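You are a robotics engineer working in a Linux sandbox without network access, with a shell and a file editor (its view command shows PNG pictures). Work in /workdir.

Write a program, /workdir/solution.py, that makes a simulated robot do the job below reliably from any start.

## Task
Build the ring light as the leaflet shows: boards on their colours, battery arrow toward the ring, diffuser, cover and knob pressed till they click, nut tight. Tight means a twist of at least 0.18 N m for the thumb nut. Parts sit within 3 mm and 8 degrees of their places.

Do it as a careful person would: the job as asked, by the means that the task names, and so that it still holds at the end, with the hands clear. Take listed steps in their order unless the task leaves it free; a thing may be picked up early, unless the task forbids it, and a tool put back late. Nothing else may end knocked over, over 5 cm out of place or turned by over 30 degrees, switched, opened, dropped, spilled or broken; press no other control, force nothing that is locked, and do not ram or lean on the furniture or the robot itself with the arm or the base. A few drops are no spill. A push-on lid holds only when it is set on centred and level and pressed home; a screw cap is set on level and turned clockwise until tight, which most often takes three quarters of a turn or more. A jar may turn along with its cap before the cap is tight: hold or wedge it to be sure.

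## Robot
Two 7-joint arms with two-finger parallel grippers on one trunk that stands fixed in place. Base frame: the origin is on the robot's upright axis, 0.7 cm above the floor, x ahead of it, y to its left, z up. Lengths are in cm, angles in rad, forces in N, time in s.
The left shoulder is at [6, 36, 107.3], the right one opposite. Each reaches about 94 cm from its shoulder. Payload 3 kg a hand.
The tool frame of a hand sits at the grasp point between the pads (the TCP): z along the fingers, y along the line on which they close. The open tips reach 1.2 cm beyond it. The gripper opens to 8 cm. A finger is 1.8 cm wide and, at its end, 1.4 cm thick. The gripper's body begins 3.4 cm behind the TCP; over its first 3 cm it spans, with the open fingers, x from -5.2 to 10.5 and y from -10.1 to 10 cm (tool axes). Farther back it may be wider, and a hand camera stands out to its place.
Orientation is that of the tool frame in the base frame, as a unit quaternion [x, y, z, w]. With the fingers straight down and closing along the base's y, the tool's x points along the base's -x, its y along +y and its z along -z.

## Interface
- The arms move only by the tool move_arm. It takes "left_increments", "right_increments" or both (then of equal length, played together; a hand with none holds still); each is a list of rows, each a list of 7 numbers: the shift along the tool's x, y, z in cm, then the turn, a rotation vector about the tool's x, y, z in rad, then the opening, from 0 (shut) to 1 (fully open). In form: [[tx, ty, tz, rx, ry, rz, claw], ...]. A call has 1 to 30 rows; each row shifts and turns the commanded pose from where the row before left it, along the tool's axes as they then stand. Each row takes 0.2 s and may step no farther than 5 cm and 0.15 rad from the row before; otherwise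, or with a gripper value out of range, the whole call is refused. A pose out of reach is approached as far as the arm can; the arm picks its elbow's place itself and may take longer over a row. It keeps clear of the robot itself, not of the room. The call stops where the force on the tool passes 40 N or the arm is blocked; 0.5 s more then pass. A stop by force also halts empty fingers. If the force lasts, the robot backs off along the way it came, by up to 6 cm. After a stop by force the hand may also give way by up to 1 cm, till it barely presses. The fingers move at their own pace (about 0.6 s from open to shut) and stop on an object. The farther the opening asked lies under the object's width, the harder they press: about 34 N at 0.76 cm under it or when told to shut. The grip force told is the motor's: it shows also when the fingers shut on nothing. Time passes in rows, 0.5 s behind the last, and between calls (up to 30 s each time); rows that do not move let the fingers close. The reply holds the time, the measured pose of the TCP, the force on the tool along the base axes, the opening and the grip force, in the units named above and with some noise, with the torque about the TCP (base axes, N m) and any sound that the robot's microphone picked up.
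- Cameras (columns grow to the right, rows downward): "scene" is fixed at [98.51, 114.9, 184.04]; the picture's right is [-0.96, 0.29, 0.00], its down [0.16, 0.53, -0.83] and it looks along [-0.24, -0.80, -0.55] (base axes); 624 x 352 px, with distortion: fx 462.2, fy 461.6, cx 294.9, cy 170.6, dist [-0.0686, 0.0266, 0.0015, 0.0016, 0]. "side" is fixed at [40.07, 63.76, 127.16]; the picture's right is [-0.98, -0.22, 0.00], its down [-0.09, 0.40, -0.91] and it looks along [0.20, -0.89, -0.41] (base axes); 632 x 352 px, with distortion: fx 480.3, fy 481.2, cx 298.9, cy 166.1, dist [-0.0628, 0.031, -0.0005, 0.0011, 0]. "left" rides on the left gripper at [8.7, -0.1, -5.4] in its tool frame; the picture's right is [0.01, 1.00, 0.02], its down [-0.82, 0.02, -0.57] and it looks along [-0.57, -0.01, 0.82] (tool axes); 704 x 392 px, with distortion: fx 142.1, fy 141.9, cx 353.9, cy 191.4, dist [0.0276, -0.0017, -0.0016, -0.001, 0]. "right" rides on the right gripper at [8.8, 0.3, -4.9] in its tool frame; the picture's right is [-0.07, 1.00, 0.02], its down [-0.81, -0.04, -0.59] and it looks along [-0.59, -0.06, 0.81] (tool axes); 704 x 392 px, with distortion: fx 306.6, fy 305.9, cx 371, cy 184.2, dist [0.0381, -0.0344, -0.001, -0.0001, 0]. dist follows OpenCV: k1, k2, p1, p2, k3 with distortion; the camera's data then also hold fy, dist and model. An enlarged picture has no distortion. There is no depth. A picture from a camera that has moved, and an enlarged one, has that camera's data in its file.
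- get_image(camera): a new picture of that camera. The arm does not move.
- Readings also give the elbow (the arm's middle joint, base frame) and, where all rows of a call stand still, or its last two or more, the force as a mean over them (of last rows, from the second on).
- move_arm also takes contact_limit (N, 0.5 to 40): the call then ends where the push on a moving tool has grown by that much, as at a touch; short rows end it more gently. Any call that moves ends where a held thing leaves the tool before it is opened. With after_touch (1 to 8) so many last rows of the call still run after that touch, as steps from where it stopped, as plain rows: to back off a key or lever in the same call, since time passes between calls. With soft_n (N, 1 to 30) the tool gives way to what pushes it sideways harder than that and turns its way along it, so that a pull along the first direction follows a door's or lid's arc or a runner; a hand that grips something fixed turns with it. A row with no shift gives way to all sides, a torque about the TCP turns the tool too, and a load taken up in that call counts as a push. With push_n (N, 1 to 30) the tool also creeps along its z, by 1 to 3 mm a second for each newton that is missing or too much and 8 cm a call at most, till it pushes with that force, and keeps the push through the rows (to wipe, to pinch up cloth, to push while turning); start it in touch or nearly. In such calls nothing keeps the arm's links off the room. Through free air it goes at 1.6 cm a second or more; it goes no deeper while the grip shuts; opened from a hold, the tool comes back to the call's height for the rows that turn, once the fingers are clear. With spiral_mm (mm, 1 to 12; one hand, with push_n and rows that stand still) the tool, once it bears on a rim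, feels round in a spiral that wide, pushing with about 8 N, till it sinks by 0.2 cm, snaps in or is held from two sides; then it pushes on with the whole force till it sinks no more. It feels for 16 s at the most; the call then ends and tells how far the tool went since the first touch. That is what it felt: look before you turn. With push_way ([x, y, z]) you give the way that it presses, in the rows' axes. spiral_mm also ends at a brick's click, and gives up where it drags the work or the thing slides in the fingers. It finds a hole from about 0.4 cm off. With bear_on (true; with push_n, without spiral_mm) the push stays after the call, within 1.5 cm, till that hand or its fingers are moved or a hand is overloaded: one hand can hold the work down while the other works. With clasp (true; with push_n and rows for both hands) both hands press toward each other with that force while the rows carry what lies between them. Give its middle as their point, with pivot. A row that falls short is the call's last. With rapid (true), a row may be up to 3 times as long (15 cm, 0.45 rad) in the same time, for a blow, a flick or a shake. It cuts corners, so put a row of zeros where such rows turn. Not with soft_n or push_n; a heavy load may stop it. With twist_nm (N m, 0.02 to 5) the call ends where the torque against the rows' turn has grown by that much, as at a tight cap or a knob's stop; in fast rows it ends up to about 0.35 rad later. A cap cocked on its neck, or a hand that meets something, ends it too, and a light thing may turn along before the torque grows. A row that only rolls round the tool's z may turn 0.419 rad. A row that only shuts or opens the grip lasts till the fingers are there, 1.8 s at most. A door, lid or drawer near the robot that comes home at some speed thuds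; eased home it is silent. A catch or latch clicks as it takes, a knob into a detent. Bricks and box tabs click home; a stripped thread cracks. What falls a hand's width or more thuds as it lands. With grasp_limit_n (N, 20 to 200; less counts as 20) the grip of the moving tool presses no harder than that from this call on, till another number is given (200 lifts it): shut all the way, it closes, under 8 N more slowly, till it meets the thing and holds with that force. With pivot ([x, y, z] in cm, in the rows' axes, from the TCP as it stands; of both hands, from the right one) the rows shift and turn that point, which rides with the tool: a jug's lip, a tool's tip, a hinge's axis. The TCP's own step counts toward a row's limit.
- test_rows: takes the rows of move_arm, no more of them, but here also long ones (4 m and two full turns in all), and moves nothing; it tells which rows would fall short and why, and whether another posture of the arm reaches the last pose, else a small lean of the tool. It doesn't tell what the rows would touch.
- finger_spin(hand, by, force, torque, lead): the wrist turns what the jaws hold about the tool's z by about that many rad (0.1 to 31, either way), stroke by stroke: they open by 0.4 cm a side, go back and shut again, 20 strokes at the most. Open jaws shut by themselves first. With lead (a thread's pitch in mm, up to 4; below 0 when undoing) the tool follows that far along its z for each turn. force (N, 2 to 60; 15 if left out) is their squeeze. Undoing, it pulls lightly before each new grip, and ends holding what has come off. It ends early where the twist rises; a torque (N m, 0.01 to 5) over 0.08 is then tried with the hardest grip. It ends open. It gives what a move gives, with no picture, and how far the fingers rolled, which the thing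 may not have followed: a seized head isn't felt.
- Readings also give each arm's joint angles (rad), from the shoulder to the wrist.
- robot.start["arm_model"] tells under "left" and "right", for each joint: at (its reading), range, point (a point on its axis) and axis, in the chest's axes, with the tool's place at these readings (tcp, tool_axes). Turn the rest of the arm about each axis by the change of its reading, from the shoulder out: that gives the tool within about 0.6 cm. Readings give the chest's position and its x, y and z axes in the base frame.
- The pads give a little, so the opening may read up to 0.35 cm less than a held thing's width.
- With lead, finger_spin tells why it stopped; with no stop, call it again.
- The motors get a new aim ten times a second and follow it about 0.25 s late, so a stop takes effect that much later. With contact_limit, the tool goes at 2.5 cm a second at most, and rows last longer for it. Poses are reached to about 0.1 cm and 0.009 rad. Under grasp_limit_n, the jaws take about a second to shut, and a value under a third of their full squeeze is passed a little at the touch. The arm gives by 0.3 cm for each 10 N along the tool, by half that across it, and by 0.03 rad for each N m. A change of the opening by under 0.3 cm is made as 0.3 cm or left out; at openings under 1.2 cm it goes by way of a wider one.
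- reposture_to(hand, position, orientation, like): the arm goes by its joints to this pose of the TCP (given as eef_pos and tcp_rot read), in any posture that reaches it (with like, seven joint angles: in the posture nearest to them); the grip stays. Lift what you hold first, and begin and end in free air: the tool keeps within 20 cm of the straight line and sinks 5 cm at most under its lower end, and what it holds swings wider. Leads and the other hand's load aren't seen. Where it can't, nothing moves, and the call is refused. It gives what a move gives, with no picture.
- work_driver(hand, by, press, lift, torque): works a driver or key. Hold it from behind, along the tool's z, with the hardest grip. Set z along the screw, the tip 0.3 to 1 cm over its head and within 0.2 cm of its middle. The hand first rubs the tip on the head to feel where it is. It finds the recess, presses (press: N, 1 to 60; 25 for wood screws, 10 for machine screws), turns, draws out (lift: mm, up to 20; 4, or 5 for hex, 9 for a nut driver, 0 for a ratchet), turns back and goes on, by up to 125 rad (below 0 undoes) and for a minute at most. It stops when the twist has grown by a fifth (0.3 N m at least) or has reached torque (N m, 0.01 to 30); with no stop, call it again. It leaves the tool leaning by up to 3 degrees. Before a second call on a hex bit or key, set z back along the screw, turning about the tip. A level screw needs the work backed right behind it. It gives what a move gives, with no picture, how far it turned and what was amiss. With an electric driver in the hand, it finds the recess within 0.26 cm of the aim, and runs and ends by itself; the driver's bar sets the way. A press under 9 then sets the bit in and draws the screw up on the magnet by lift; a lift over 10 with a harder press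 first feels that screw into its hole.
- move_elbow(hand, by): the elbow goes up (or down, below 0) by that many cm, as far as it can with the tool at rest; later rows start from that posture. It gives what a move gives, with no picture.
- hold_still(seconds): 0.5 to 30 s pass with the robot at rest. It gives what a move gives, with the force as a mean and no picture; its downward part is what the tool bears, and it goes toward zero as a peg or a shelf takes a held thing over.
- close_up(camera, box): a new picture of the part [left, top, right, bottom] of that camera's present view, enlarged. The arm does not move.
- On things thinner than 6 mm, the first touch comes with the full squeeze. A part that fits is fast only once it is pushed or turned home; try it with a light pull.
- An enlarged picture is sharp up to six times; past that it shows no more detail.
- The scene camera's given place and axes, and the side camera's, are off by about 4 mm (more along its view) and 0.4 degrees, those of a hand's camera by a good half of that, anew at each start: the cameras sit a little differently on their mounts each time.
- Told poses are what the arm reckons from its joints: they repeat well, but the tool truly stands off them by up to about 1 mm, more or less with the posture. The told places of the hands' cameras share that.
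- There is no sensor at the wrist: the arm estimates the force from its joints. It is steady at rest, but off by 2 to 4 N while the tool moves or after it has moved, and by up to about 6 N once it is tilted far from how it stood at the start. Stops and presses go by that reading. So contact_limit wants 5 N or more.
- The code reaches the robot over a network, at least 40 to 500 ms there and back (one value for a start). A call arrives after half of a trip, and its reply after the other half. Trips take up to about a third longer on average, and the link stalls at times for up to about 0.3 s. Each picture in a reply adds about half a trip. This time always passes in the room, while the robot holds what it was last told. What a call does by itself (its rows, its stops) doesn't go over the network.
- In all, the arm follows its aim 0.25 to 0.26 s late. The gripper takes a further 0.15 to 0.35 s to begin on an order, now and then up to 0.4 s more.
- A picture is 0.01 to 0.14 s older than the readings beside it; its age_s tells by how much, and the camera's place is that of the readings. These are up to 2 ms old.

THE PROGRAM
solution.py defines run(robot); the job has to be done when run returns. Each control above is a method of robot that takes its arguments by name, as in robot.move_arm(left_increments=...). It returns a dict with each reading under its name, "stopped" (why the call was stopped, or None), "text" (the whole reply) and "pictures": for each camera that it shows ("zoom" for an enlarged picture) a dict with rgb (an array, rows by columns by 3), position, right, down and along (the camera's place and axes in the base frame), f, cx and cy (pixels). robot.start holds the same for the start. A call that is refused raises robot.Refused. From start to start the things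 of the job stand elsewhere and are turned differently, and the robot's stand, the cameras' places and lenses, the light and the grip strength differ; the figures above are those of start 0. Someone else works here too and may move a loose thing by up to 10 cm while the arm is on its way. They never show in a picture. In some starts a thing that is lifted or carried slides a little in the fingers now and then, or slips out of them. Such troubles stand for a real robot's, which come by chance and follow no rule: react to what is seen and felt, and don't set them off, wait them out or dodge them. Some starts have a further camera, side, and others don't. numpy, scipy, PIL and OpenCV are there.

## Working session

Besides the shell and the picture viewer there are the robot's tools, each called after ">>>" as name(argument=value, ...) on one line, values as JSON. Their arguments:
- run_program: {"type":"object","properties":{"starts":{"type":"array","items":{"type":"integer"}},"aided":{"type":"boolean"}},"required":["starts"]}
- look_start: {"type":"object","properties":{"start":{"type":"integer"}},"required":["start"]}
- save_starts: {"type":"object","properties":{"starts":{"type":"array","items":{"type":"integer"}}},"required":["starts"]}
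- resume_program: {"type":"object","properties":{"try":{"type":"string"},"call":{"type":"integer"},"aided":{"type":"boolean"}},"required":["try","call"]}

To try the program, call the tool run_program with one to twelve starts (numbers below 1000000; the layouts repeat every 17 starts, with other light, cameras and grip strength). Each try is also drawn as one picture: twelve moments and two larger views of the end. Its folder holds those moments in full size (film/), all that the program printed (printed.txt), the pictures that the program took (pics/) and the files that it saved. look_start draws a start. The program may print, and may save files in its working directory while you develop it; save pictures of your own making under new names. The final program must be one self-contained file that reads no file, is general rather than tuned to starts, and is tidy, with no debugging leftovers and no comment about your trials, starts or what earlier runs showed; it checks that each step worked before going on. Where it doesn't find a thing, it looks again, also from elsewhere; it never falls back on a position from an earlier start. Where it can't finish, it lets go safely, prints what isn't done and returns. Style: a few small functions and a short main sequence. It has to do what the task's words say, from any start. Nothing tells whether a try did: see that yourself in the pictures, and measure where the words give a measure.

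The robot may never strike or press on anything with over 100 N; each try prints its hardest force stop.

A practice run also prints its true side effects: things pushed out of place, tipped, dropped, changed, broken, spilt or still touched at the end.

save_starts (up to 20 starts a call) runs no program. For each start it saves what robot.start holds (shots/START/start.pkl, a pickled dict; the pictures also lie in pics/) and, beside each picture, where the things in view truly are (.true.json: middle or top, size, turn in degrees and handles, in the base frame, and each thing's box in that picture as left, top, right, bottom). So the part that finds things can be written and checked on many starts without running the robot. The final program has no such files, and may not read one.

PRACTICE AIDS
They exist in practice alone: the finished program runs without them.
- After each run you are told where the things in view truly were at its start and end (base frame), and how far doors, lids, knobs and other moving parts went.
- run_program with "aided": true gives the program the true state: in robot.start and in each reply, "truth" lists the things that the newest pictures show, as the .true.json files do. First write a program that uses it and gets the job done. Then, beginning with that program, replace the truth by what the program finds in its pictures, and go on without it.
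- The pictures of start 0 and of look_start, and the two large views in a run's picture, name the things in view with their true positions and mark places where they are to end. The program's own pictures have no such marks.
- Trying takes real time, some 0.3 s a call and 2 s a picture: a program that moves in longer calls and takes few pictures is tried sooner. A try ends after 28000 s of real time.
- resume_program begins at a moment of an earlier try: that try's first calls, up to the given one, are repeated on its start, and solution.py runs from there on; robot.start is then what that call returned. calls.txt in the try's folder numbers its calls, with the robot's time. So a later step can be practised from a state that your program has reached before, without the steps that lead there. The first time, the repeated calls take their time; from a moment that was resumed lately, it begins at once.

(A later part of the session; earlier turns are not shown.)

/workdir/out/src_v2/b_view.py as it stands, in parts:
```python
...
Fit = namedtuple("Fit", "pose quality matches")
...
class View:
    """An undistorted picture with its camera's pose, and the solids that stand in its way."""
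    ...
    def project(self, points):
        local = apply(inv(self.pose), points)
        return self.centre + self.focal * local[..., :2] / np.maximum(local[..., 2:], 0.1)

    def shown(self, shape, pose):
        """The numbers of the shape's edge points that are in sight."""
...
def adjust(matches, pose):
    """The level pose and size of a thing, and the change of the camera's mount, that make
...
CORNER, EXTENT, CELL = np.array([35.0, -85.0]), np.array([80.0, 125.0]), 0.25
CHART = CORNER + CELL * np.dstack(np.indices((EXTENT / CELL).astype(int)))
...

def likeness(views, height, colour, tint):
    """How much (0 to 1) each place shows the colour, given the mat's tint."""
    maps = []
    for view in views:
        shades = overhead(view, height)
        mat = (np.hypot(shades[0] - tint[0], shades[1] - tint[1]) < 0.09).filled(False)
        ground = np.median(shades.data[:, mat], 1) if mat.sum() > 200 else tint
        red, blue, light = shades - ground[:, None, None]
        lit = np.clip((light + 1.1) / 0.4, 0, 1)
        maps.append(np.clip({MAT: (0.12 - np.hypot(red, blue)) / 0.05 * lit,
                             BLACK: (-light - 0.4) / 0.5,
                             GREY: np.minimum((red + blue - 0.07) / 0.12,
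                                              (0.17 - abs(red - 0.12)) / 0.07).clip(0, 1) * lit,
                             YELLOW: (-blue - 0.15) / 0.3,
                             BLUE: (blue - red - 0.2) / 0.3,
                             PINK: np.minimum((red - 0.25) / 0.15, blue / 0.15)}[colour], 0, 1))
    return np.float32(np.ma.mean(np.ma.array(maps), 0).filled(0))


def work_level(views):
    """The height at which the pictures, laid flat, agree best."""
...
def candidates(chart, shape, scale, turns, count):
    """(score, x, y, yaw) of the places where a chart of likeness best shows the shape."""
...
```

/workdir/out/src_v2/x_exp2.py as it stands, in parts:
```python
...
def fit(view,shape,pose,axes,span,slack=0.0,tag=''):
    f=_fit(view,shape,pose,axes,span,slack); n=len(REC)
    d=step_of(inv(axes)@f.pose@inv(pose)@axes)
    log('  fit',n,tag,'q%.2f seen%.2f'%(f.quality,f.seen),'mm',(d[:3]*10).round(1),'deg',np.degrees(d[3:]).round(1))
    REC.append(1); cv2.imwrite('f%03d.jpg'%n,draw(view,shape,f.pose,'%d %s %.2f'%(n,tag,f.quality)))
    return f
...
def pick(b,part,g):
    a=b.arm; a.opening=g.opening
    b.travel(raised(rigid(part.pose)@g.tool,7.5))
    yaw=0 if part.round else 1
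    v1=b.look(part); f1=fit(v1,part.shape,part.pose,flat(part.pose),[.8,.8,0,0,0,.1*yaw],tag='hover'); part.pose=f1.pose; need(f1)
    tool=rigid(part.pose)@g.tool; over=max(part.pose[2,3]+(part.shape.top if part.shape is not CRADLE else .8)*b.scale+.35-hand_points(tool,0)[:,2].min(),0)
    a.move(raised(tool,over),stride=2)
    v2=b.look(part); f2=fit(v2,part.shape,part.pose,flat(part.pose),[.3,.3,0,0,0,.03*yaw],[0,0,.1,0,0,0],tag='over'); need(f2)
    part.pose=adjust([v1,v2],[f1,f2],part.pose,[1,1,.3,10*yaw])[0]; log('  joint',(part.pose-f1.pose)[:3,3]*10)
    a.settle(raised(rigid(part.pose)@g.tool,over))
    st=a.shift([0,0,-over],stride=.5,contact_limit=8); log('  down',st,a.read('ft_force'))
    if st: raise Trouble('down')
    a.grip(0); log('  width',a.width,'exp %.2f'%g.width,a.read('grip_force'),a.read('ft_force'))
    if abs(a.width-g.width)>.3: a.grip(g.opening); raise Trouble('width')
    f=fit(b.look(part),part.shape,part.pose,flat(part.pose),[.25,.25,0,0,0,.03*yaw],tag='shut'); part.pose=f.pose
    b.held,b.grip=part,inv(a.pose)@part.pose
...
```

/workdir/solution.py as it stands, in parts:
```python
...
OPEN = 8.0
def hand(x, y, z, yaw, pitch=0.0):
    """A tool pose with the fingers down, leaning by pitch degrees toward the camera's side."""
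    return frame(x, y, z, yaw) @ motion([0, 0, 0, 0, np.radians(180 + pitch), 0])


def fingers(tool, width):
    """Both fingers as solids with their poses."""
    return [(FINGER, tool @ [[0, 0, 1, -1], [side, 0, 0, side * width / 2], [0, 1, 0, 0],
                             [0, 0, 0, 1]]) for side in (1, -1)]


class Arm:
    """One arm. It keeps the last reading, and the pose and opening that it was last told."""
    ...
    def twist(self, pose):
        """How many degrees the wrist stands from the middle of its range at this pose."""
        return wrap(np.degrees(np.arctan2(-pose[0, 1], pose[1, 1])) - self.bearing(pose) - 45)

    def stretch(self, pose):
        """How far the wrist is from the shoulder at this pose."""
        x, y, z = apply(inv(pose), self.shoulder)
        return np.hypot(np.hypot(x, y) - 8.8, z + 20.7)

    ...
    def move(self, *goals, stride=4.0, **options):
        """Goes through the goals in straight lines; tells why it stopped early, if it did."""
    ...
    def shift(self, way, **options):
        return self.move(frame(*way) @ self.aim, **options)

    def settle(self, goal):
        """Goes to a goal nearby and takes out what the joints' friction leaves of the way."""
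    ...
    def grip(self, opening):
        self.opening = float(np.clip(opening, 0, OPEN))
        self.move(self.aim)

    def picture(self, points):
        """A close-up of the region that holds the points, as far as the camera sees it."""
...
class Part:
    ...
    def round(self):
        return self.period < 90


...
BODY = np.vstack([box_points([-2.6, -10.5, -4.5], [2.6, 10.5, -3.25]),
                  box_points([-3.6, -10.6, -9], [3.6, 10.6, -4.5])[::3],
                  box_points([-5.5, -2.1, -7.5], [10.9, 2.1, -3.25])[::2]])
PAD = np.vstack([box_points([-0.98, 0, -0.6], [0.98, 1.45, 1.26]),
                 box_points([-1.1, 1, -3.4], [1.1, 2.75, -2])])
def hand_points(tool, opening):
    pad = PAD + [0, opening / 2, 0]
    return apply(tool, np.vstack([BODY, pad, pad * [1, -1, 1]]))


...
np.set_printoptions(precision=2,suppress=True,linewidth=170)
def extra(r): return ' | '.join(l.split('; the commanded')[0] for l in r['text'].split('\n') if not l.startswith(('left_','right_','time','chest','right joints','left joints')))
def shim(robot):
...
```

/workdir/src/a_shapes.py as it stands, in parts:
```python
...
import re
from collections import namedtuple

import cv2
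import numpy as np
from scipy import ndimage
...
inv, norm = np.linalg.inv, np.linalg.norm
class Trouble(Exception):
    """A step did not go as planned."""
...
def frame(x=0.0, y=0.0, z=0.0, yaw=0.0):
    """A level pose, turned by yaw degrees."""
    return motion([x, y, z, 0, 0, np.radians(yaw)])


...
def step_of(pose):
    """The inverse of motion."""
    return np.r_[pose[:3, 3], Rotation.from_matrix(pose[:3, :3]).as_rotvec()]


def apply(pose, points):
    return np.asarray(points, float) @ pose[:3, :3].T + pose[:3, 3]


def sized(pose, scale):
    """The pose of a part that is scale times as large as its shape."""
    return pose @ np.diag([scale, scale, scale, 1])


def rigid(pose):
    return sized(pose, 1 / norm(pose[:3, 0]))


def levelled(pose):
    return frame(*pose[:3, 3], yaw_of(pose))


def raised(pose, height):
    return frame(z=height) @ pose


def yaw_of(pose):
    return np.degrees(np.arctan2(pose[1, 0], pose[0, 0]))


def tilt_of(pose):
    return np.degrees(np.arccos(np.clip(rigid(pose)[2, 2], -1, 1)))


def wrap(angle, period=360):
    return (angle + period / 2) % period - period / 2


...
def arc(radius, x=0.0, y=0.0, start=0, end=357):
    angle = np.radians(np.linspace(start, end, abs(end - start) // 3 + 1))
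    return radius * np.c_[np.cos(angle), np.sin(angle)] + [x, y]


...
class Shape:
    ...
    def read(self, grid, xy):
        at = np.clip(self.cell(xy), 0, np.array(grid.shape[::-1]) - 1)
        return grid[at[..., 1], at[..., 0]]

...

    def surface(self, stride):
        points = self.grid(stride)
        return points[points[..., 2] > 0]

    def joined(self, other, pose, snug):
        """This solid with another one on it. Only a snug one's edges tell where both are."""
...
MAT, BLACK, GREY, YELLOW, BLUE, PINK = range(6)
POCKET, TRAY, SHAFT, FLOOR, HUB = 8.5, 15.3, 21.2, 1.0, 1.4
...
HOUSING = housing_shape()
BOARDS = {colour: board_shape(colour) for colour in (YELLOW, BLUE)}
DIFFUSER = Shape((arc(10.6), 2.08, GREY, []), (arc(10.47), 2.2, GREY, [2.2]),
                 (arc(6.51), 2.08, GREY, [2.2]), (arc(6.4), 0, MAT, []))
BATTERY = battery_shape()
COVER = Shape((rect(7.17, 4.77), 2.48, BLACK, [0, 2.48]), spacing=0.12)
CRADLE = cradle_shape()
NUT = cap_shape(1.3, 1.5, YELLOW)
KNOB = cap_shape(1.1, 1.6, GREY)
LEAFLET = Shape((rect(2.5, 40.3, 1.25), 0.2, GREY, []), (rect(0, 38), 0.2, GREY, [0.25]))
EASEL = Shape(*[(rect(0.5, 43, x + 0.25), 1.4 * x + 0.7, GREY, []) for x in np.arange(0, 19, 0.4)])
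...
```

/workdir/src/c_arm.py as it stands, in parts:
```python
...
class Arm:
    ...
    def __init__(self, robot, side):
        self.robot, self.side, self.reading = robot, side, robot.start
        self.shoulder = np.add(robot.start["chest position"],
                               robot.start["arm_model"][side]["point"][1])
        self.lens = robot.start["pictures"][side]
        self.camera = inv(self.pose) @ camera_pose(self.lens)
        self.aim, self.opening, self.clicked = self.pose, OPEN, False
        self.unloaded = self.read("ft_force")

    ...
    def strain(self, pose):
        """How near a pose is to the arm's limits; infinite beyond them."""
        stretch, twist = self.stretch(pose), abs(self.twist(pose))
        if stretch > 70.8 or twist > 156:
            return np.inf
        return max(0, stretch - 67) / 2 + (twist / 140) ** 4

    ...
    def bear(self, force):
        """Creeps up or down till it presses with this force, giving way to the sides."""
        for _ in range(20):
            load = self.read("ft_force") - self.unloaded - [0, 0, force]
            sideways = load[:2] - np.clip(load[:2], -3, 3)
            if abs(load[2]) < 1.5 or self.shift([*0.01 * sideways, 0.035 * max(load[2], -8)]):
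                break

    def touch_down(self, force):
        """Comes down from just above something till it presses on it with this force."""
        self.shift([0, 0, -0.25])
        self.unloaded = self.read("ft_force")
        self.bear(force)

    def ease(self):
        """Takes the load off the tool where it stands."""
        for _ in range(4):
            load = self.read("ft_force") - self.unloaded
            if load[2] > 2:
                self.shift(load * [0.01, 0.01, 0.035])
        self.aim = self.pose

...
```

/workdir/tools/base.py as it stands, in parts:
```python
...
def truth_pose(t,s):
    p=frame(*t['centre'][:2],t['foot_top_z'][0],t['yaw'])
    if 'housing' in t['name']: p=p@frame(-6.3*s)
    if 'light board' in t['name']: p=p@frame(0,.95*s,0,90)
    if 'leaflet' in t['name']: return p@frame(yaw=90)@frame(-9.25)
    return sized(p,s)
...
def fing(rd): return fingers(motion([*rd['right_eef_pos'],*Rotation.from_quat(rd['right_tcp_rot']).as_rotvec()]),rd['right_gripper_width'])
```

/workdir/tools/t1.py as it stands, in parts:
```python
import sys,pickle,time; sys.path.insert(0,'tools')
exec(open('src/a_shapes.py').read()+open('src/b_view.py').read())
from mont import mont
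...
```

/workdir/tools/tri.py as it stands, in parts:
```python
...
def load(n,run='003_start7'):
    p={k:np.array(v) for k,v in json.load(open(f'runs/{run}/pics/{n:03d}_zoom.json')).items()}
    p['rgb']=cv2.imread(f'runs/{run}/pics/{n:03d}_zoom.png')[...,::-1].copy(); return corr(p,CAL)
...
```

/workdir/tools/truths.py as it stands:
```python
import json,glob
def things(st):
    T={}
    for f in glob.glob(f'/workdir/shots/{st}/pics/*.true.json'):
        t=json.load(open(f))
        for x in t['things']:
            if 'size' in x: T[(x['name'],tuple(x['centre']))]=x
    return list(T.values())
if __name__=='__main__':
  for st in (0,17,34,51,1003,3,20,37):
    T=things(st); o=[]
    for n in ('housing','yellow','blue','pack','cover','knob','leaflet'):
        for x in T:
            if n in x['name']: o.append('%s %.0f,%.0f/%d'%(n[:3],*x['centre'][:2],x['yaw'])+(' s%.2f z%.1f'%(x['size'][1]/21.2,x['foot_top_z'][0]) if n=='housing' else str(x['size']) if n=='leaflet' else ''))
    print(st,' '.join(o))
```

```bash
cd /workdir && python3 - <<'E'
import re
s=open('src/a_shapes.py').read()
s=s.replace("from collections import namedtuple\n","from collections import namedtuple\nfrom contextlib import suppress\nfrom dataclasses import dataclass\n")
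s=s.replace('''    def surface(self, stride):''','''    def box(self, margin):
        """The corners of a box around it."""
        return list(itertools.product(*zip([*self.low - margin, 0], [*self.high + margin, self.top])))

    def surface(self, stride):''')
open('src/a_shapes.py','w').write(s)
s=open('src/b_view.py').read()
s=s.replace('''def likeness(views''','''def usual_tint(views, height, where=True):
    """The median redness, blueness and brightness of some places."""
    return np.median(np.hstack([shades.data[:, where & ~shades.mask[0]]
                                for shades in (overhead(view, height) for view in views)]), 1)


def likeness(views''')
open('src/b_view.py','w').write(s)
E
cat > src/d_parts.py <<'E'


# ---------------------------------------------------------------- what is known of the work place

@dataclass(eq=False)
class Part:
    name: str
    shape: Shape
    seats: list = ()     # its places in the housing's frame
    grips: list = ()     # ways to hold it: turn of the hand, offset along the closing line, width
    tips: list = ()      # heights over its foot at which the fingertips may end
    period: int = 360    # the turn after which it looks the same
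    entry: float = 1.0   # how far above its seat it can first meet the housing
    rest: float = 0.45   # how far above its seat it may stand once it is set in
    fasten: object = None
    pose: np.ndarray = None

    def leeway(self, shift, rise, tilt, turn):
        """A span for fitting it; a round part has no turn to find."""
        return [shift, shift, rise, tilt, tilt, turn * (self.period > ROUND)]


ROUND = 15


class Bench:
    """The working arm, the things in front of it, and what it holds."""

    def __init__(self, robot, parts):
        self.arm, self.mount = Arm(robot, "right"), np.eye(4)
        self.housing, self.easel, self.loose = Part("housing", HOUSING), Part("easel", EASEL), parts
        self.level, self.scale, self.counter = 0.0, 1.0, np.inf
        self.tint = self.mat = self.held = self.grip = None

    def solids(self, but=None):
        if self.held:
            self.held.pose = self.arm.pose @ self.grip
        return [(part.shape, part.pose) for part in [self.housing, self.easel, *self.loose]
                if part is not but and part.pose is not None]

    def look(self, points, part=None):
        """A view of the points, in which everything but the part may be in the way."""
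        blockers = fingers(self.arm.pose, self.arm.width) + (self.solids(part) if part else [])
        return View(self.arm.picture(points), self.mount, blockers)


class Relief:
    """The height of all that stands on and beside the bench, widened by a margin."""
    CELL = 0.1

    def __init__(self, bench, margin, but=None):
        floor = min(bench.level, but.pose[2, 3]) if but else bench.level
        self.heights = np.full((EXTENT / self.CELL).astype(int), floor, np.float32)
        self.heights[:, self.cell(np.array([0, bench.counter]))[1] + 1:] += 30
        for shape, pose in bench.solids(but):
            points = apply(pose, shape.surface(3))
            np.maximum.at(self.heights, self.cell(points), np.float32(points[:, 2]))
        brush = cv2.getStructuringElement(cv2.MORPH_ELLIPSE, (2 * round(margin / self.CELL) + 1,) * 2)
        self.heights = cv2.dilate(self.heights, brush)

    def cell(self, points):
        at = np.clip((points[..., :2] - CORNER) / self.CELL, 0, np.array(self.heights.shape) - 1)
        return at[..., 0].astype(int), at[..., 1].astype(int)

    def height(self, points):
        return self.heights[self.cell(points)]

    def gap(self, pose, points):
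        points = apply(pose, points)
        return (points[:, 2] - self.height(points)).min()


def travel(bench, goal):
    """Goes to a goal on a low way that keeps the hand and its load clear of everything."""
    arm, relief = bench.arm, Relief(bench, 1.0, bench.held)
    cloud = np.vstack([hand_points(arm.width), hand_points(arm.opening)])
    if bench.held:
        cloud = np.vstack([cloud, apply(bench.grip, bench.held.shape.surface(16) * [1, 1, 0])])

    def route(radius):
        ways = [(pose[:3, 3] - arm.shoulder)[:2] for pose in (arm.aim, goal)]
        inward = [frame(*way * min(0, radius / norm(way) - 1)) for way in ways]
        corners = [arm.aim, inward[0] @ arm.aim, inward[1] @ goal, goal]
        height = max(pose[2, 3] + 1.2 - relief.gap(pose, cloud) for pose in arm.path(corners, 1.5))
        corners = [raised(pose, max(0, height - pose[2, 3])) for pose in corners]
        path = arm.path(corners, 4)
        return len(path) + 3 * height + 50 * max(71, *map(arm.stretch, path)), corners

    corners = min(map(route, (99, 74, 66, 58)), key=lambda option: option[0])[1]
    for leg in (corners[:1], corners[1:], [goal]):
        if not np.allclose(arm.aim, leg[-1]):
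            arm.reach(*leg, stride=1.5 if bench.held else 4)
E
cat > src/e_find.py <<'E'


# ---------------------------------------------------------------- finding and measuring the things

SURE = 0.5
STANDS = [(52.5, (-14, 12, 35)), (61, (-28, -4, 20, 38)), (43, (-32, -6, 20, 46))]


def survey(bench, stand):
    """Wide pictures that together show the whole work place."""
    arm, views, (radius, bearings) = bench.arm, [], stand
    arm.opening = OPEN
    for bearing in bearings:
        travel(bench, frame(*arm.shoulder, bearing) @ hand(radius, 0, 4.7, 0, 5))
        views.append(bench.look(apply(arm.pose @ arm.camera, [[-0.8, -0.6, 1], [0.8, 0.3, 1]])))
    return views


def look_from(bench, part, pose, yaw, pitch=0, aside=0):
    """A view of the part at this pose, with the hand turned and, as near as it can, leaning so."""
    arm, relief = bench.arm, Relief(bench, 1.0)
    corners = apply(pose, part.shape.box(2))
    distance = 16 + 0.3 * norm(corners[0] - corners[-1])
    arm.opening = OPEN
    for lean in sorted(range(-45, 61, 3), key=lambda lean: abs(lean - pitch)):
        tool = hand(0, 0, 0, yaw, lean)
        target = apply(tool @ arm.camera, [aside, -0.14 * distance, distance])
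        tool = frame(*corners.mean(0) - target) @ tool
        if arm.strain(tool) < np.inf and relief.gap(tool, hand_points(OPEN)) > 1:
            travel(bench, tool)
            return [bench.look(corners, part)]
    return []


def best_fit(views, shape, poses, span):
    fits = [fit(views, shape, pose, rigid(pose), span) for pose in poses]
    return max(fits, key=lambda found: found.quality, default=Fit(None, 0, []))


def sightings(bench, views, part, lifts=(0,)):
    """Poses at which the views show the part's colour and outline, the likeliest first."""
    shape, found, poses = part.shape, [], []
    face = np.median(shape.heights[shape.colours == shape.colour]) * bench.scale
    claimed = np.zeros(CHART.shape[:2], bool)
    for other, pose in bench.solids(part):
        places = apply(inv(pose), np.insert(CHART, 2, pose[2, 3], axis=2))[..., :2]
        claimed |= other.read(other.colours, places) == shape.colour
    for lift in lifts:
        chart = likeness(views, bench.level + lift + face, shape.colour, bench.tint)
        chart[ndimage.binary_dilation(claimed, iterations=2)] = 0
        found += [(score, x, y, bench.level + lift, yaw) for score, x, y, yaw in
                  candidates(chart, shape, bench.scale, range(0, part.period, 5), 4)]
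    for _, *place in sorted(found, reverse=True):
        if all(norm(pose[:2, 3] - place[:2]) > 2 for pose in poses):
            poses.append(sized(frame(*place), bench.scale))
    return poses[:4]


def take_stock(bench, views):
    """Notes where the loose parts lie, as far as wide views tell."""
    for part in bench.loose:
        span = part.leeway(1, 0.3, 0, 0.15)
        if part.pose is None or best_fit(views, part.shape, [part.pose], span).quality < SURE:
            found = best_fit(views, part.shape, sightings(bench, views, part), span)
            if found.quality > 0.7 * SURE:
                part.pose = found.pose


def examine(bench, part, guess):
    """Measures the part from two sides, lying as guessed or aslant; tells if it is there."""
    views = [view for turn in (-40, 45)
             for view in look_from(bench, part, guess, bench.arm.bearing(guess) + turn)]
    starts = [guess @ frame(yaw=turn) for turn in range(0, part.period, 180)]
    found = best_fit(views, part.shape, starts, part.leeway(1, 0.4, 0, 0.15))
    if found.quality < 0.85 and part is not bench.housing:
        aslant = best_fit(views, part.shape, starts + [found.pose], part.leeway(1.2, 1.2, 0.4, 0.25))
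        found = aslant if aslant.quality > found.quality + 0.06 else found
    if found.quality > SURE:
        part.pose = found.pose
    return found.quality > SURE


def locate(bench, part):
    """Measures the part where it was last; failing that, looks for it from several stands."""
    if part.pose is not None and examine(bench, part, part.pose):
        return
    for stand in STANDS:
        views = survey(bench, stand)
        take_stock(bench, views)
        if any(examine(bench, part, guess) for guess in sightings(bench, views, part, (0, 1.2, 2.4))):
            return
    raise Trouble(f"the {part.name} is not to be seen")


def track(bench, part, views, spot=None, rise=0.15):
    """Adds a close view of the part (or of a spot on it) to the views, and refines its pose."""
    axes = rigid(part.pose if spot is None else part.pose @ spot)
    around = part.shape.box(1.2) if spot is None else np.insert(arc(9), 2, 0, axis=1)
    views.append(bench.look(apply(axes, around), part))
    found = fit(views[-1:], part.shape, part.pose, axes, part.leeway(0.4, 0, 0, 0.03))
    if found.quality < 0.8 * SURE:
        raise Trouble(f"the {part.name} is no longer where it was")
    part.pose = fit(views, part.shape, found.pose, axes, part.leeway(0.15, rise, 0, 0.01)).pose


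def check_grip(bench):
    """Makes sure that the part is still held, and measures how far it has slid."""
    arm, part = bench.arm, bench.held
    before = arm.pose @ bench.grip
    view = bench.look(apply(before, part.shape.box(1.5)), part)
    kept, slid = (fit([view], part.shape, before, arm.pose, span) for span in
                  (np.zeros(6), [0.8, 0.05, 0.8, 0, 0.3, 0]))
    if max(kept.quality, slid.quality) < 0.8 * SURE or arm.width < 0.5:
        raise Trouble(f"the {part.name} has slipped")
    if slid.quality > kept.quality + 0.1:
        bench.grip = inv(arm.pose) @ slid.pose


def find_housing(bench, views):
    """Finds the bench's level, and the housing and its size, in wide views."""
    bench.level = work_level(views) - 0.6
    bench.tint = usual_tint(views, bench.level)
    guesses = [sized(guess, scale) for guess in sightings(bench, views, bench.housing)[:2]
               for scale in np.arange(0.9, 1.11, 0.025)]
    found = best_fit(views, HOUSING, guesses, bench.housing.leeway(1.2, 1, 0, 0.08))
    if found.quality > 0.7 * SURE:
        bench.housing.pose = found.pose
    return found.quality > 0.7 * SURE


def find_surroundings(bench, views):
    """Finds the mat, the leaflet that leans at its back and the counter on its left."""
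    distance = norm(CHART - bench.housing.pose[:2, 3], axis=2)
    bench.tint = usual_tint(views, bench.level, abs(abs(distance - POCKET) - 4.5) < 1)
    green, paper = (likeness(views, bench.level, colour, bench.tint) for colour in (MAT, GREY))
    patches = ndimage.label(ndimage.binary_opening(green > 0.6, iterations=2))[0]
    bench.mat = patches == np.bincount(patches[patches > 0]).argmax()
    bench.counter = CHART[bench.mat][:, 1].max() + 3.5
    feet = [frame(x, y, bench.level, yaw)
            for _, x, y, yaw in candidates(paper - bench.mat, LEAFLET, 1, range(-30, 31), 1)]
    bench.easel.pose = best_fit(views, LEAFLET, feet, [1, 0, 0, 0, 0, 0.03]).pose


def calibrate(bench):
    """Looks at the housing from all round to learn its size and how the camera truly sits."""
    housing = bench.housing
    views = [view for stand in ((0, 0, 14), (0, 0, -14), (-80, 12, 0), (90, 12, 8), (180, 42, 0))
             for view in look_from(bench, housing, housing.pose, *stand)]
    for reach in (1, 0.2, 0.1):
        matches = [match for view in views for match in fit(
            [view], HOUSING, housing.pose, rigid(housing.pose),
            housing.leeway(reach, reach, 0, reach / 25), housing.leeway(1, 1, 0.02, 0.04)).matches]
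        housing.pose, change = adjust(matches, housing.pose)
        bench.mount = bench.mount @ change
        for view in views:
            view.pose = view.pose @ change
    bench.level, bench.scale = housing.pose[2, 3], norm(housing.pose[:3, 0])
    return views


def read_pockets(bench, views):
    """Gives the boards of each colour the two pockets whose dots show it."""
    pockets = [frame(yaw=turn) @ frame(POCKET, 0, FLOOR) for turn in range(0, 360, 90)]
    for colour, shape in BOARDS.items():
        chart = likeness(views, bench.level + FLOOR, colour, bench.tint)
        pockets.sort(key=lambda pocket: chart[
            norm(CHART - (bench.housing.pose @ pocket)[:2, 3], axis=2) < 0.6].mean())
        free = pockets[2:]
        for part in bench.loose:
            if part.shape is shape:
                part.seats = free


def set_up(bench):
    for stand in STANDS:
        views = survey(bench, stand)
        if find_housing(bench, views):
            find_surroundings(bench, views)
            read_pockets(bench, calibrate(bench))
            for view in views:
                view.pose = view.pose @ bench.mount
            take_stock(bench, views)
            bench.mat |= Relief(bench, 1.5).height(CHART) > bench.level + 0.1
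            return
    raise Trouble("the housing is not to be seen")
E
cat > src/f_plan.py <<'E'


# ---------------------------------------------------------------- choosing a grasp

Grasp = namedtuple("Grasp", "cost tool width opening")
Plan = namedtuple("Plan", "cost grasp goal")


def grasps(part, scale):
    """Ways to hold the part; tool is the hand's pose in the part's frame."""
    for (turn, offset, width), tip, pitch, room in itertools.product(
            part.grips, part.tips, (0, 12, 22, 32, 42, -10, -18), (1.2, 0.5)):
        lean, opening = np.radians(pitch), min(width * scale + room, OPEN)
        height = tip * scale + 1.2 * np.cos(lean) + 0.9 * abs(np.sin(lean))
        tool = frame(yaw=turn) @ hand(0.5 * np.sin(lean), offset * scale, height, 0, pitch)
        body = apply(tool, BODY) / scale
        clear = (body[:, 2] > part.shape.read(part.shape.heights, body[:, :2]) + 0.15).all()
        if clear and opening > width * scale + 0.1:
            cost = abs(pitch) / 15 + 2 * (tip - part.tips[0]) + 1 / (opening - width * scale)
            yield Grasp(cost, tool, width * scale, opening)


class Planner:
    """Weighs the ways to move one part among all the others."""

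    def __init__(self, bench, part):
        self.bench, self.part, self.grasps = bench, part, list(grasps(part, bench.scale))
        self.tight, self.roomy = (Relief(bench, margin, part) for margin in (0.1, 0.6))

    def effort(self, tool, opening):
        """The cost of having the hand at this pose; infinite if it can't be there."""
        cost, points = self.bench.arm.strain(tool), hand_points(opening)
        if cost == np.inf or self.tight.gap(tool, points) < 0.05:
            return np.inf
        return cost + 3 * (self.roomy.gap(tool, points) < 0.05)

    def plan(self, start, goals):
        """The easiest way to take the part from start to one of the goals, or None."""
        best, arm, part = Plan(np.inf, None, None), self.bench.arm, self.part
        picks = [(grasp.cost + self.effort(rigid(start) @ grasp.tool, grasp.opening), grasp)
                 for grasp in self.grasps]
        for (first, grasp), goal, turn in itertools.product(
                sorted(picks, key=lambda pick: pick[0]), goals, range(0, 360, part.period)):
            if first >= best.cost:
                break
            goal = goal @ frame(yaw=turn)
            before, after = rigid(start) @ grasp.tool, rigid(goal) @ grasp.tool
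            swing = arm.twist(after) + arm.bearing(after) - arm.twist(before) - arm.bearing(before)
            cost = first + self.effort(after, grasp.width + 0.5)
            cost += abs(swing) * (10 + part.shape.radius ** 2) / 1e4
            if cost < best.cost:
                best = Plan(cost, grasp, goal)
        return best if best.grasp else None

    def spots(self, beyond=0.0):
        """Poses for the part on free mat, the nearest first."""
        bench, pose = self.bench, self.part.pose
        free = bench.mat & (self.roomy.height(CHART) < bench.level + 0.1)
        room = ndimage.distance_transform_edt(free) * CELL - self.part.shape.radius * bench.scale
        places = CHART[::10, ::10][room[::10, ::10] > 0.8]
        distances = norm(places - pose[:2, 3], axis=1)
        return [sized(frame(*places[i], bench.level, yaw_of(pose) + turn), bench.scale)
                for i in np.argsort(distances) if distances[i] >= beyond
                for turn in range(0, self.part.period, 45)]

    def stopover(self, seats):
        """A move to a free spot from which the part can be taken to a seat, or None."""
        start = self.part.pose
        for spot in self.spots()[:240] if self.plan(start, [start]) else []:
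            there, onward = self.plan(start, [spot]), self.plan(spot, seats)
            if there and onward:
                return there
        return None
E
cat > src/g_work.py <<'E'


# ---------------------------------------------------------------- handling the parts

def pick(bench, part, grasp):
    """Closes in on the part by sight, grips it, and notes how it sits in the fingers."""
    def above(height):
        return rigid(part.pose) @ raised(grasp.tool, height)

    arm, views = bench.arm, []
    over = part.shape.top * bench.scale + 0.35 - apply(grasp.tool, PAD)[:, 2].min()
    arm.opening = grasp.opening
    travel(bench, above(7))
    track(bench, part, views)
    arm.reach(above(over), stride=2)
    track(bench, part, views)
    arm.settle(above(over))
    if arm.shift((above(0) - above(over))[:3, 3], stride=0.5, contact_limit=10):
        raise Trouble(f"the fingers met something beside the {part.name}")
    arm.grip(0)
    if abs(arm.width + 0.1 - grasp.width) > 0.3:
        raise Trouble(f"the fingers missed the {part.name}")
    track(bench, part, [], rise=0)
    bench.held, bench.grip = part, inv(arm.pose) @ part.pose


def let_go(bench):
    """Opens the fingers a little and lifts them off."""
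    bench.solids()
    bench.held = None
    bench.arm.grip(max(bench.arm.opening, bench.arm.width + 0.6))
    bench.arm.shift([0, 0, 4.5], stride=1)


def set_down(bench, pose):
    arm = bench.arm
    travel(bench, raised(pose @ inv(bench.grip), 1.5))
    with suppress(Trouble):
        check_grip(bench)
    arm.reach(raised(pose @ inv(bench.grip), 1))
    arm.touch_down(6)
    arm.ease()
    let_go(bench)


def free_hand(bench):
    """After a mishap: lays down what is still held, and lifts the open fingers."""
    arm = bench.arm
    if bench.held and arm.width > 0.5:
        planner = Planner(bench, bench.held)
        for spot in planner.spots():
            if planner.effort(spot @ inv(bench.grip), arm.width + 1.2) < 3:
                with suppress(Trouble):
                    return set_down(bench, spot)
                break
    return let_go(bench)


def set_in(bench, part, seat):
    """Lines the held part up over its seat by sight, and lowers it in by touch."""
    def above(height):
        return raised(bench.housing.pose @ seat @ inv(bench.grip), height * bench.scale)

    def entered():
        return (arm.pose @ bench.grip - above(part.rest) @ bench.grip)[2, 3] < 0

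    arm = bench.arm
    for _ in range(3):
        views = []
        travel(bench, above(part.entry + 1.8))
        for _ in range(2):
            check_grip(bench)
            track(bench, bench.housing, views, seat)
            arm.reach(above(part.entry + 0.6), stride=1)
        arm.settle(above(part.entry + 0.6), bench.grip[:3, 3])
        arm.touch_down(8)
        if not entered():
            arm.move(arm.aim, push_n=12, spiral_mm=3, push_way=(-arm.pose[2, :3]).tolist())
        done = entered()
        arm.ease()
        if done:
            return let_go(bench)
    raise Trouble(f"the {part.name} does not go in")


def advance(bench, part):
    """One move: the part to its seat, else to a better place, else its neighbour out of the way."""
    planner, seats = Planner(bench, part), [bench.housing.pose @ seat for seat in part.seats]
    plan = planner.plan(part.pose, seats)
    if plan:
        pick(bench, part, plan.grasp)
        return set_in(bench, part, inv(bench.housing.pose) @ plan.goal)
    plan = planner.stopover(seats)
    others = [other for other in bench.loose if other is not part and other.pose is not None]
    if others and not plan:
        part = min(others, key=lambda other: norm((other.pose - part.pose)[:2, 3]))
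        locate(bench, part)
        planner = Planner(bench, part)
        plan = planner.plan(part.pose, planner.spots(beyond=10)[:12])
    if not plan:
        raise Trouble(f"the {part.name} can't be gripped where it lies")
    pick(bench, part, plan.grasp)
    return set_down(bench, plan.goal)


# ---------------------------------------------------------------- making the parts fast

def press_home(bench, part):
    """Presses on the part with the fingertips till it clicks; a ring is spanned by open fingers."""
    arm, planner, top = bench.arm, Planner(bench, part), part.shape.top * bench.scale
    hole = norm(part.shape.surface(4)[:, :2], axis=1).min() * bench.scale + 0.25
    opening, offset = (OPEN, np.sqrt(hole ** 2 - 5.3 ** 2)) if hole > 5.3 else (0, 0)
    tools = [frame(*part.pose[:3, 3], yaw) @ hand(offset, 0, top + 1.8, 0)
             for yaw in yaw_of(bench.housing.pose) + np.arange(0, 360, 90)]
    for tool in sorted(tools, key=lambda tool: planner.effort(tool, opening)):
        if not arm.clicked and planner.effort(tool, opening) < np.inf:
            arm.opening = opening
            travel(bench, raised(tool, 1))
            arm.settle(tool)
            arm.touch_down(12)
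            for force in (18, 24, 29, 33):
                if not arm.clicked:
                    arm.bear(force)
            arm.ease()
            arm.shift([0, 0, 3])
    if not arm.clicked:
        raise Trouble(f"the {part.name} did not click")


def screw_tight(bench, nut):
    """Turns the nut down in strokes of the wrist, till a fresh grip can't turn it on."""
    arm, width = bench.arm, nut.grips[0][2] * bench.scale
    nut.pose = sized(frame(*nut.pose[:3, 3], arm.bearing(nut.pose) + 180), bench.scale)
    pick(bench, nut, Grasp(0, hand(0, 0, 0.85 * bench.scale + 1.2, 0), width, width + 0.6))
    bench.held, start = None, levelled(arm.pose) @ hand(0, 0, 0, 180)
    for _ in range(14):
        arm.shift([0, 0, -0.3])
        resisted = arm.move(arm.aim @ frame(z=0.075, yaw=270), twist_nm=0.25)
        angle = arm.twist(start) - arm.twist(arm.pose)
        arm.shift([0, 0, 0.3])
        arm.grip(width + 0.6)
        if resisted and angle < 30:
            return let_go(bench)
        start = raised(start, -0.1 * angle / 360)
        arm.settle(start)
        arm.grip(0)
    raise Trouble("the nut does not get tight")
E
cat > src/h_main.py <<'E'


# ---------------------------------------------------------------- the job

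def kit():
    """The loose parts, in the order of the leaflet."""
    def across(x_width, y_width):
        return [(turn, 0, width)
                for turn, width in zip(range(0, 360, 90), [y_width, x_width] * 2) if width]

    def around(width, offset=0):
        return [(turn, side, width) for turn in range(0, 360, ROUND) for side in {offset, -offset}]

    tray = [frame(TRAY, 0, FLOOR)]
    return [
        *[Part(f"{name} board", BOARDS[colour], [], across(1.4, 1.8), [0.55])
          for name, colour in (("yellow", YELLOW), ("blue", BLUE)) for _ in range(2)],
        Part("diffuser", DIFFUSER, [frame(z=FLOOR)], around(4.2, POCKET), [0.5], ROUND,
             rest=0.5, fasten=press_home),
        Part("battery", BATTERY, tray, across(6, 3.6), [1.1]),
        Part("cover", COVER, tray, across(7.2, 4.8), [0.7, 1.3, 1.75], 180, 2.1, 0.5, press_home),
        Part("cradle", CRADLE, [frame(z=HUB)], across(2.8, 0), [0.2], 180, 1.85, 0.3),
        Part("nut", NUT, [frame(z=HUB + 0.8)], around(2.6), [0.6], ROUND, 1.1, 0.92, screw_tight),
        Part("knob", KNOB, [frame(SHAFT, 0, HUB)], around(2.2), [0.45], ROUND,
             rest=0.6, fasten=press_home)]


def seat_taken(bench, part):
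    """The number of the seat in which the part is seen to sit, or None."""
    for number, seat in enumerate(part.seats):
        offset = inv(bench.housing.pose @ seat) @ part.pose
        lift = (apply(offset, part.shape.points) - part.shape.points)[:, 2].max()
        if (norm(offset[:2, 3]) < 0.28 and lift < part.rest + 0.1
                and abs(wrap(yaw_of(offset), part.period)) <= ROUND / 2):
            return number
    return None


def build_in(bench, part):
    """Moves the part till it is seen in its seat, and makes it fast there."""
    housing, bench.arm.clicked = bench.housing, False
    for attempt in range(10):
        try:
            if attempt:
                locate(bench, housing)
            locate(bench, part)
            number = seat_taken(bench, part)
            if number is None:
                advance(bench, part)
                continue
            if part.fasten:
                part.fasten(bench, part)
            housing.shape = housing.shape.joined(part.shape, part.seats.pop(number),
                                                 part.shape in (DIFFUSER, COVER, CRADLE))
            return bench.loose.remove(part)
        except Trouble as trouble:
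            print(f"{part.name}: {trouble}")
            free_hand(bench)
    raise Trouble(f"the {part.name} could not be fitted")


def run(robot):
    bench, idle = Bench(robot, kit()), Arm(robot, "left")
    try:
        idle.reach(hand(*idle.shoulder + [32, 2, 3], 0))
        set_up(bench)
        while bench.loose:
            build_in(bench, bench.loose[0])
        print("The ring light is built.")
    except (Trouble, robot.Refused) as trouble:
        print(f"Stopped: {trouble}. Not done:", ", ".join(part.name for part in bench.loose))
    with suppress(Trouble):
        travel(bench, hand(*bench.arm.shoulder + [45, 0, 0], 0))
E
cat > src/z_debug.py <<'E'


# ================================================================ DEBUG LAYER (practice only)
import time, traceback, pickle
np.set_printoptions(precision=2, suppress=True, linewidth=200)
LOGF = open('log.txt', 'w'); G = dict(n=0, bench=None, pic=0, tag='', truth={}, t0=time.time())
def log(*a): print(*a, file=LOGF, flush=True)
def extra(r): return ' | '.join(l.split('; the commanded')[0] for l in r['text'].split('\n') if not l.startswith(('left_','right_','time','chest','right joints','left joints')))
def draw(view, shape, pose, txt=''):
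    im = np.clip(255*(view.rgb[..., ::-1]/255)**.7, 0, 255).astype(np.uint8).copy()
    for u in view.project(apply(pose, shape.points)[view.shown(shape, pose)]):
        cv2.circle(im, tuple(int(round(x*8)) for x in u), 9, (0, 0, 255), -1, cv2.LINE_AA, 3)
    cv2.putText(im, txt, (3, 40), 0, .7, (255, 0, 255), 2); return im
def ps(p): return 'None' if p is None else '[%.2f %.2f %.2f y%.1f t%.1f]' % (*p[:3, 3], yaw_of(p), tilt_of(p))
_fit = fit
def fit(views, shape, pose, axes, span, slack=0.0):
    f = _fit(views, shape, pose, axes, span, slack)
    if G['tag'] not in ('take_stock', 'find_housing'):
        d = step_of(inv(axes) @ f.pose @ inv(pose) @ axes); G['n'] += 1
        log('      fit', G['n'], G['tag'], 'v%d dof%d q%.2f' % (len(views), np.count_nonzero(span), f.quality), 'n%d' % sum(len(m.points) for m in f.matches), 'mm', (d[:3]*10).round(1), 'deg', np.degrees(d[3:]).round(1))
        if views: cv2.imwrite('f%03d.jpg' % G['n'], draw(views[-1], shape, f.pose, '%d %s %.2f' % (G['n'], G['tag'], f.quality)), [cv2.IMWRITE_JPEG_QUALITY, 70])
    return f
def wrapf(name, before=None, after=None):
    f = globals()[name]
    def g(*a, **k):
        old = G['tag']; G['tag'] = name
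        if before: log(before(*a, **k))
        try: r = f(*a, **k)
        except Trouble as e:
            log('  TROUBLE in', name, str(e)[:90]); raise
        finally: G['tag'] = old
        if after: log(after(r, *a, **k))
        return r
    globals()[name] = g
def now(): return 'call %d t=%.0f real %.0f' % (G['calls'], G['bench'].arm.reading['time'], time.time()-G['t0'])
wrapf('build_in', lambda b, p: '== %s %s' % (p.name, now()))
wrapf('survey', lambda b, s: '  survey %s %s' % (s, now()))
wrapf('take_stock', None, lambda r, b, v: '  stock ' + ' '.join(p.name[:6]+ps(p.pose) for p in b.loose))
wrapf('find_housing', None, lambda r, b, v: '  housing %s level %.2f' % (ps(b.housing.pose), b.level))
wrapf('find_surroundings', None, lambda r, b, v: '  easel %s counter %.1f tint %s' % (ps(b.easel.pose), b.counter, b.tint))
wrapf('calibrate', None, lambda r, b: '  cal %s s %.4f mount %s' % (ps(b.housing.pose), b.scale, list(step_of(b.mount).round(4).tolist())))
wrapf('examine', None, lambda r, b, p, g: '  examine %s %s -> %s %s %s' % (p.name, ps(g), r, ps(p.pose), now()))
wrapf('track'); wrapf('check_grip')
wrapf('pick', lambda b, p, g: '  pick %s pitch %.0f w %.2f open %.2f h %.2f twist %.0f stretch %.1f %s' % (p.name, np.degrees(np.arcsin(g.tool[2, 0])), g.width, g.opening, g.tool[2, 3], b.arm.twist(rigid(p.pose)@g.tool), b.arm.stretch(rigid(p.pose)@g.tool), now()),
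      lambda r, b, p, g: '  picked w %.2f F %.0f' % (b.arm.width, b.arm.read('grip_force')))
def _si(b, p, s): G['seat'] = s; t = b.housing.pose@s@inv(b.grip); return '  set_in twist %.0f stretch %.1f %s' % (b.arm.twist(t), b.arm.stretch(t), now())
wrapf('set_in', _si)
wrapf('set_down', lambda b, p: '  set_down %s %s' % (ps(p), now()))
wrapf('free_hand', lambda b: '  free_hand w %.2f %s' % (b.arm.width, now()))
wrapf('press_home', lambda b, p: '  press_home %s' % now()); wrapf('screw_tight', lambda b, p: '  screw %s' % now())
wrapf('seat_taken', None, lambda r, b, p: '  seat_taken %s %s' % (r, ps(min((inv(b.housing.pose@s)@p.pose for s in p.seats), key=lambda o: norm(o[:3, 3])))))
def wrapm(name):
    f = getattr(Arm, name)
    def g(self, *a, **k):
        c0 = G['calls']; r = f(self, *a, **k); b = G['bench']
        rel = (inv(rigid(b.housing.pose@G['seat']))@self.pose@rigid(b.grip)) if b.held and 'seat' in G else None
        if name == 'settle':
            pt = a[1] if len(a) > 1 else (0, 0, 0); log('    settle', G['calls']-c0, (apply(a[0], pt)-apply(self.pose, pt))*10)
        elif name != 'move' or r or set(k)-{'stride'} or 'heard' in self.reading['text']:
            log('    '+name, [x for x in a if np.isscalar(x)], sorted(set(k)-{'stride'}), G['calls']-c0, 'F', self.read('ft_force')-self.unloaded, 'rel '+ps(rel) if rel is not None and norm(rel[:3, 3]) < 4 else 'tcp %s tw %.0f Mz %.2f w %.2f' % (self.pose[:3, 3], self.twist(self.pose), self.read('moment')[2], self.width), extra(self.reading)[:150])
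        return r
    setattr(Arm, name, g)
for n_ in ('move', 'bear', 'ease', 'settle'): wrapm(n_)
_binit = Bench.__init__
def binit(self, *a): _binit(self, *a); G['bench'] = self
Bench.__init__ = binit
class Spy:
    def __init__(s, r): s.r = r; s.start = r.start; s.Refused = r.Refused; G['calls'] = 0
    def __getattr__(s, n):
        def f(**k): G['calls'] += 1; return getattr(s.r, n)(**k)
        return f
_run = run
def run(robot):
    try: _run(Spy(robot))
    except Exception: log(traceback.format_exc()); print(traceback.format_exc()[-400:])
    log('END', now())
E
cat > tools/mk.sh <<'E'
#!/bin/bash
cd /workdir; if [ "$1" = final ]; then cat src/[a-h]_*.py > solution.py; else cat src/[a-h]_*.py src/z_debug.py > solution.py; fi; python3 -m py_compile solution.py && wc -l solution.py
E
chmod +x tools/mk.sh; tools/mk.sh
cat > tools/t5.py <<'E'
from base import *
CAL=pickle.load(open('out/cal.pkl','rb'))
NAMES={'yellow board':'yellow light board','blue board':'blue light board','battery':'battery pack','cradle':'phone cradle','cover':'battery cover','diffuser':'diffuser ring','nut':'thumb nut','knob':'dimmer knob'}
class R: pass
for st_ in CAL:
    LOG,tags,st=pickle.load(open(f'runs/005_start{st_}/log.pkl','rb'))
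    x=CAL[st_]; s=x[10]; R.start=st
    t0=time.time(); b=Bench(R,kit())
    views=[View(p,np.eye(4),fing(rd)) for (p,rd),t in zip(LOG,tags) if t[0]=='wide']
    ok=find_housing(b,views); t1=time.time(); find_surroundings(b,views)
    T=things(st_); L=truth_pose([t for t in T if 'leaflet' in t['name']][0],1)
    print(st_,ok,'H',b.housing.pose[:3,3]-x[6:9],'s %.3f %.3f'%(norm(b.housing.pose[:3,0]),s),'easel',(inv(L)@b.easel.pose)[:2,3],'%.1f'%yaw_of(inv(L)@b.easel.pose),'counter',b.counter)
    cv=iter([View(p,np.eye(4),fing(rd)) for (p,rd),t in zip(LOG,tags) if t[0]=='cal'][3:])
    import base; base.look_from=lambda *a:[next(cv)]
    read_pockets(b,calibrate(b)); t2=time.time()
    print('   cal',b.housing.pose[:3,3]-x[6:9],'%.4f'%(b.scale-s),step_of(b.mount)-x[:6],[[round(yaw_of(q)) for q in p.seats] for p in b.loose[1:3]])
    for v in views: v.pose=v.pose@b.mount
    take_stock(b,views); o=[]
    for p in b.loose:
        if p.pose is None: o.append(p.name+' NONE'); continue
        e=min((inv(truth_pose(t,s))@p.pose for t in T if t['name']==NAMES[p.name]),key=lambda e:norm(e[:3,3]))
        o.append('%s %.1f/%.0f/%.2f'%(p.name[:4],norm(e[:3,3]),wrap(yaw_of(e),p.period),fit(views,p.shape,p.pose,rigid(p.pose),np.zeros(6)).quality))
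    print('  ',' '.join(o),'t %.1f %.1f %.1f'%(t1-t0,t2-t1,time.time()-t2))
E
python3 tools/t5.py
```

```text
1270 solution.pyTraceback (most recent call last):
  File "/workdir/tools/t5.py", line 11, in <module>
    T=things(st_); L=truth_pose([t for t in T if 'leaflet' in t['name']][0],1)
                                ~~~~~~~~~~~~~~~~~~~~~~~~~~~~~~~~~~~~~~~~^^^
IndexError: list index out of range
```

```bash
cd /workdir && python3 - <<'E'
import sys; sys.path.insert(0,'/workdir/tools')
from truths import things
for st in range(17): print(st,[(t['centre'],t['yaw']) for t in things(st) if 'leaflet' in t['name']],end=' ')
E
sed -i "s/L=truth_pose(\[t for t in T if 'leaflet' in t\['name'\]\]\[0\],1)/L=([truth_pose(t,1) for t in T if 'leaflet' in t['name']]+[np.eye(4)])[0]/" tools/t5.py; echo; python3 tools/t5.py
```

```text
0 [] 1 [] 2 [] 3 [] 4 [] 5 [] 6 [] 7 [([98.8, -19.1, 88.9], -92.0)] 8 [] 9 [] 10 [] 11 [] 12 [] 13 [] 14 [] 15 [] 16 [] 
0 True H [ 0.249  0.126 -0.031] s 1.050 1.057 easel [ 85.554 -30.729] -5.5 counter 18.0
   cal [-0.001  0.001 -0.045] -0.0004 [-0.018 -0.074  0.002 -0.002  0.001 -0.001] [[90, -90], [0, 180]]
   yell 0.1/0/0.98 yell 0.1/0/0.89 blue 0.2/-0/0.97 blue 0.1/-0/0.93 diff 0.1/-2/1.00 batt 0.1/-0/0.88 cove 0.1/-0/0.87 crad 0.1/0/0.89 nut 0.1/-1/0.92 knob 0.2/-5/0.79 t 11.1 2.9 11.3
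1 True H [ 0.261  0.024 -0.166] s 1.025 1.032 easel [ 55.409 -28.214] 5.0 counter 28.75
   cal [-0.003 -0.002 -0.033] -0.0025 [-0.013 -0.057  0.042 -0.002  0.     0.   ] [[90, -90], [0, 180]]
   yell 0.2/-0/0.89 yell 0.1/-0/0.84 blue 0.1/-0/0.96 blue 0.1/1/0.92 diff 0.2/0/1.00 battery NONE cove 1.6/1/0.49 crad 0.1/0/0.85 nut 0.1/2/0.94 knob 44.2/-6/0.36 t 10.6 2.9 11.3
2 True H [-0.192  0.009  0.081] s 1.050 1.066 easel [ 87.555 -24.233] -4.4 counter 21.75
   cal [-0.006 -0.005 -0.042] -0.0009 [-0.04  -0.111 -0.003 -0.004  0.001 -0.   ] [[90, -90], [0, 180]]
   yell 0.1/0/0.97 yell 0.2/-0/0.96 blue 0.1/-0/0.98 blue 0.1/0/0.90 diff 0.3/-6/1.00 batt 0.2/-0/0.87 cove 0.2/0/0.97 crad 0.1/-0/0.89 nut 0.1/-5/0.90 knob 0.3/3/0.69 t 10.3 2.8 11.1
3 True H [ 0.621  0.09  -0.547] s 1.100 1.080 easel [ 86.826 -27.47 ] -3.1 counter 17.5
   cal [-0.006 -0.002 -0.037] -0.0013 [ 0.016 -0.085  0.004 -0.003 -0.001 -0.   ] [[90, -90], [0, 180]]
   yell 0.1/0/0.96 yell 0.1/0/0.85 blue 0.1/-0/0.97 blue 0.0/0/0.91 diff 0.0/4/1.00 batt 0.1/0/0.87 cove 0.1/-0/0.84 crad 0.2/0/0.85 nut 0.1/-4/0.92 knob 0.4/-1/0.76 t 10.1 2.8 10.8
4 True H [0.032 0.086 0.066] s 0.950 0.960 easel [ 53.343 -12.779] -1.5 counter 20.5
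   cal [-0.006 -0.005 -0.015] -0.0018 [-0.008 -0.054  0.033 -0.002 -0.    -0.   ] [[90, -90], [0, 180]]
   yell 0.2/0/0.97 yell 0.1/0/0.92 blue 0.1/0/0.96 blue 0.1/0/0.88 diffuser NONE batt 0.2/-0/0.85 cove 0.1/0/0.96 crad 0.2/-0/0.89 nut 0.2/-5/0.95 knob 0.2/-2/0.61 t 10.3 2.8 10.4
5 True H [0.024 0.227 0.113] s 0.925 0.922 easel [ 85.528 -25.484] -4.0 counter 22.5
   cal [-0.003 -0.005 -0.038] -0.0010 [-0.012 -0.085  0.012 -0.003  0.    -0.   ] [[90, -90], [0, 180]]
   yell 0.2/-0/0.96 yell 0.1/-0/0.91 blue 0.1/0/0.95 blue 0.1/0/0.91 diff 0.3/-5/0.99 batt 0.1/0/0.87 cove 0.1/-0/0.86 crad 0.1/0/0.87 nut 0.2/-1/0.97 knob 0.2/-2/0.88 t 10.3 2.8 11.4
6 True H [ 0.09   0.015 -0.361] s 0.975 0.971 easel [ 90.802 -25.757] 2.4 counter 12.75
   cal [-0.003 -0.002 -0.025] -0.0012 [ 0.029 -0.034 -0.001 -0.001 -0.001 -0.   ] [[90, -90], [0, 180]]
   yell 0.2/0/0.91 yell 0.2/-1/0.86 blue 0.1/-0/0.97 blue 0.2/0/0.92 diff 0.2/0/1.00 batt 0.1/-1/0.87 cove 0.1/0/0.94 crad 0.1/-0/0.84 nut 0.1/1/0.93 knob 0.3/-1/0.72 t 10.1 2.7 10.6
8 True H [-0.19   0.323  0.241] s 0.925 0.934 easel [ 55.059 -31.286] 3.4 counter 25.5
   cal [-0.008 -0.001 -0.023] -0.0004 [ 0.015 -0.049 -0.012 -0.002 -0.    -0.001] [[90, -90], [0, 180]]
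   yell 0.1/0/0.97 yell 0.1/-1/0.91 blue 0.2/0/0.90 blue board NONE diff 0.1/3/0.99 battery NONE cove 55.3/1/0.48 crad 0.1/0/0.87 nut 0.2/1/0.96 knob 74.5/7/0.45 t 10.0 2.8 8.8
9 True H [-0.233 -0.067  0.266] s 0.975 0.984 easel [ 89.638 -26.25 ] 2.7 counter 28.0
   cal [-0.002 -0.005 -0.058] -0.0014 [ 0.002 -0.114  0.032 -0.004 -0.    -0.   ] [[90, -90], [0, 180]]
   yell 0.1/0/0.81 yell 0.2/0/0.76 blue 0.1/0/0.95 blue 0.1/0/0.85 diff 0.1/-3/0.99 batt 0.1/-0/0.80 cove 0.1/0/0.88 crad 0.1/1/0.91 nut 0.1/1/0.95 knob 0.1/5/0.53 t 10.3 2.8 10.8
10 True H [ 0.177  0.498 -0.353] s 0.950 0.953 easel [52.66  -1.942] 8.4 counter 28.5
   cal [-0.004 -0.003 -0.029] -0.0020 [-0.008 -0.061  0.029 -0.002  0.    -0.   ] [[90, -90], [0, 180]]
   yell 0.1/0/0.97 yellow board NONE blue 0.1/-0/0.90 blue 0.1/-0/0.87 diffuser NONE batt 0.1/1/0.84 cove 58.3/11/0.40 crad 0.1/-0/0.89 nut 0.1/6/0.97 knob 77.8/1/0.55 t 8.1 2.7 10.8
```

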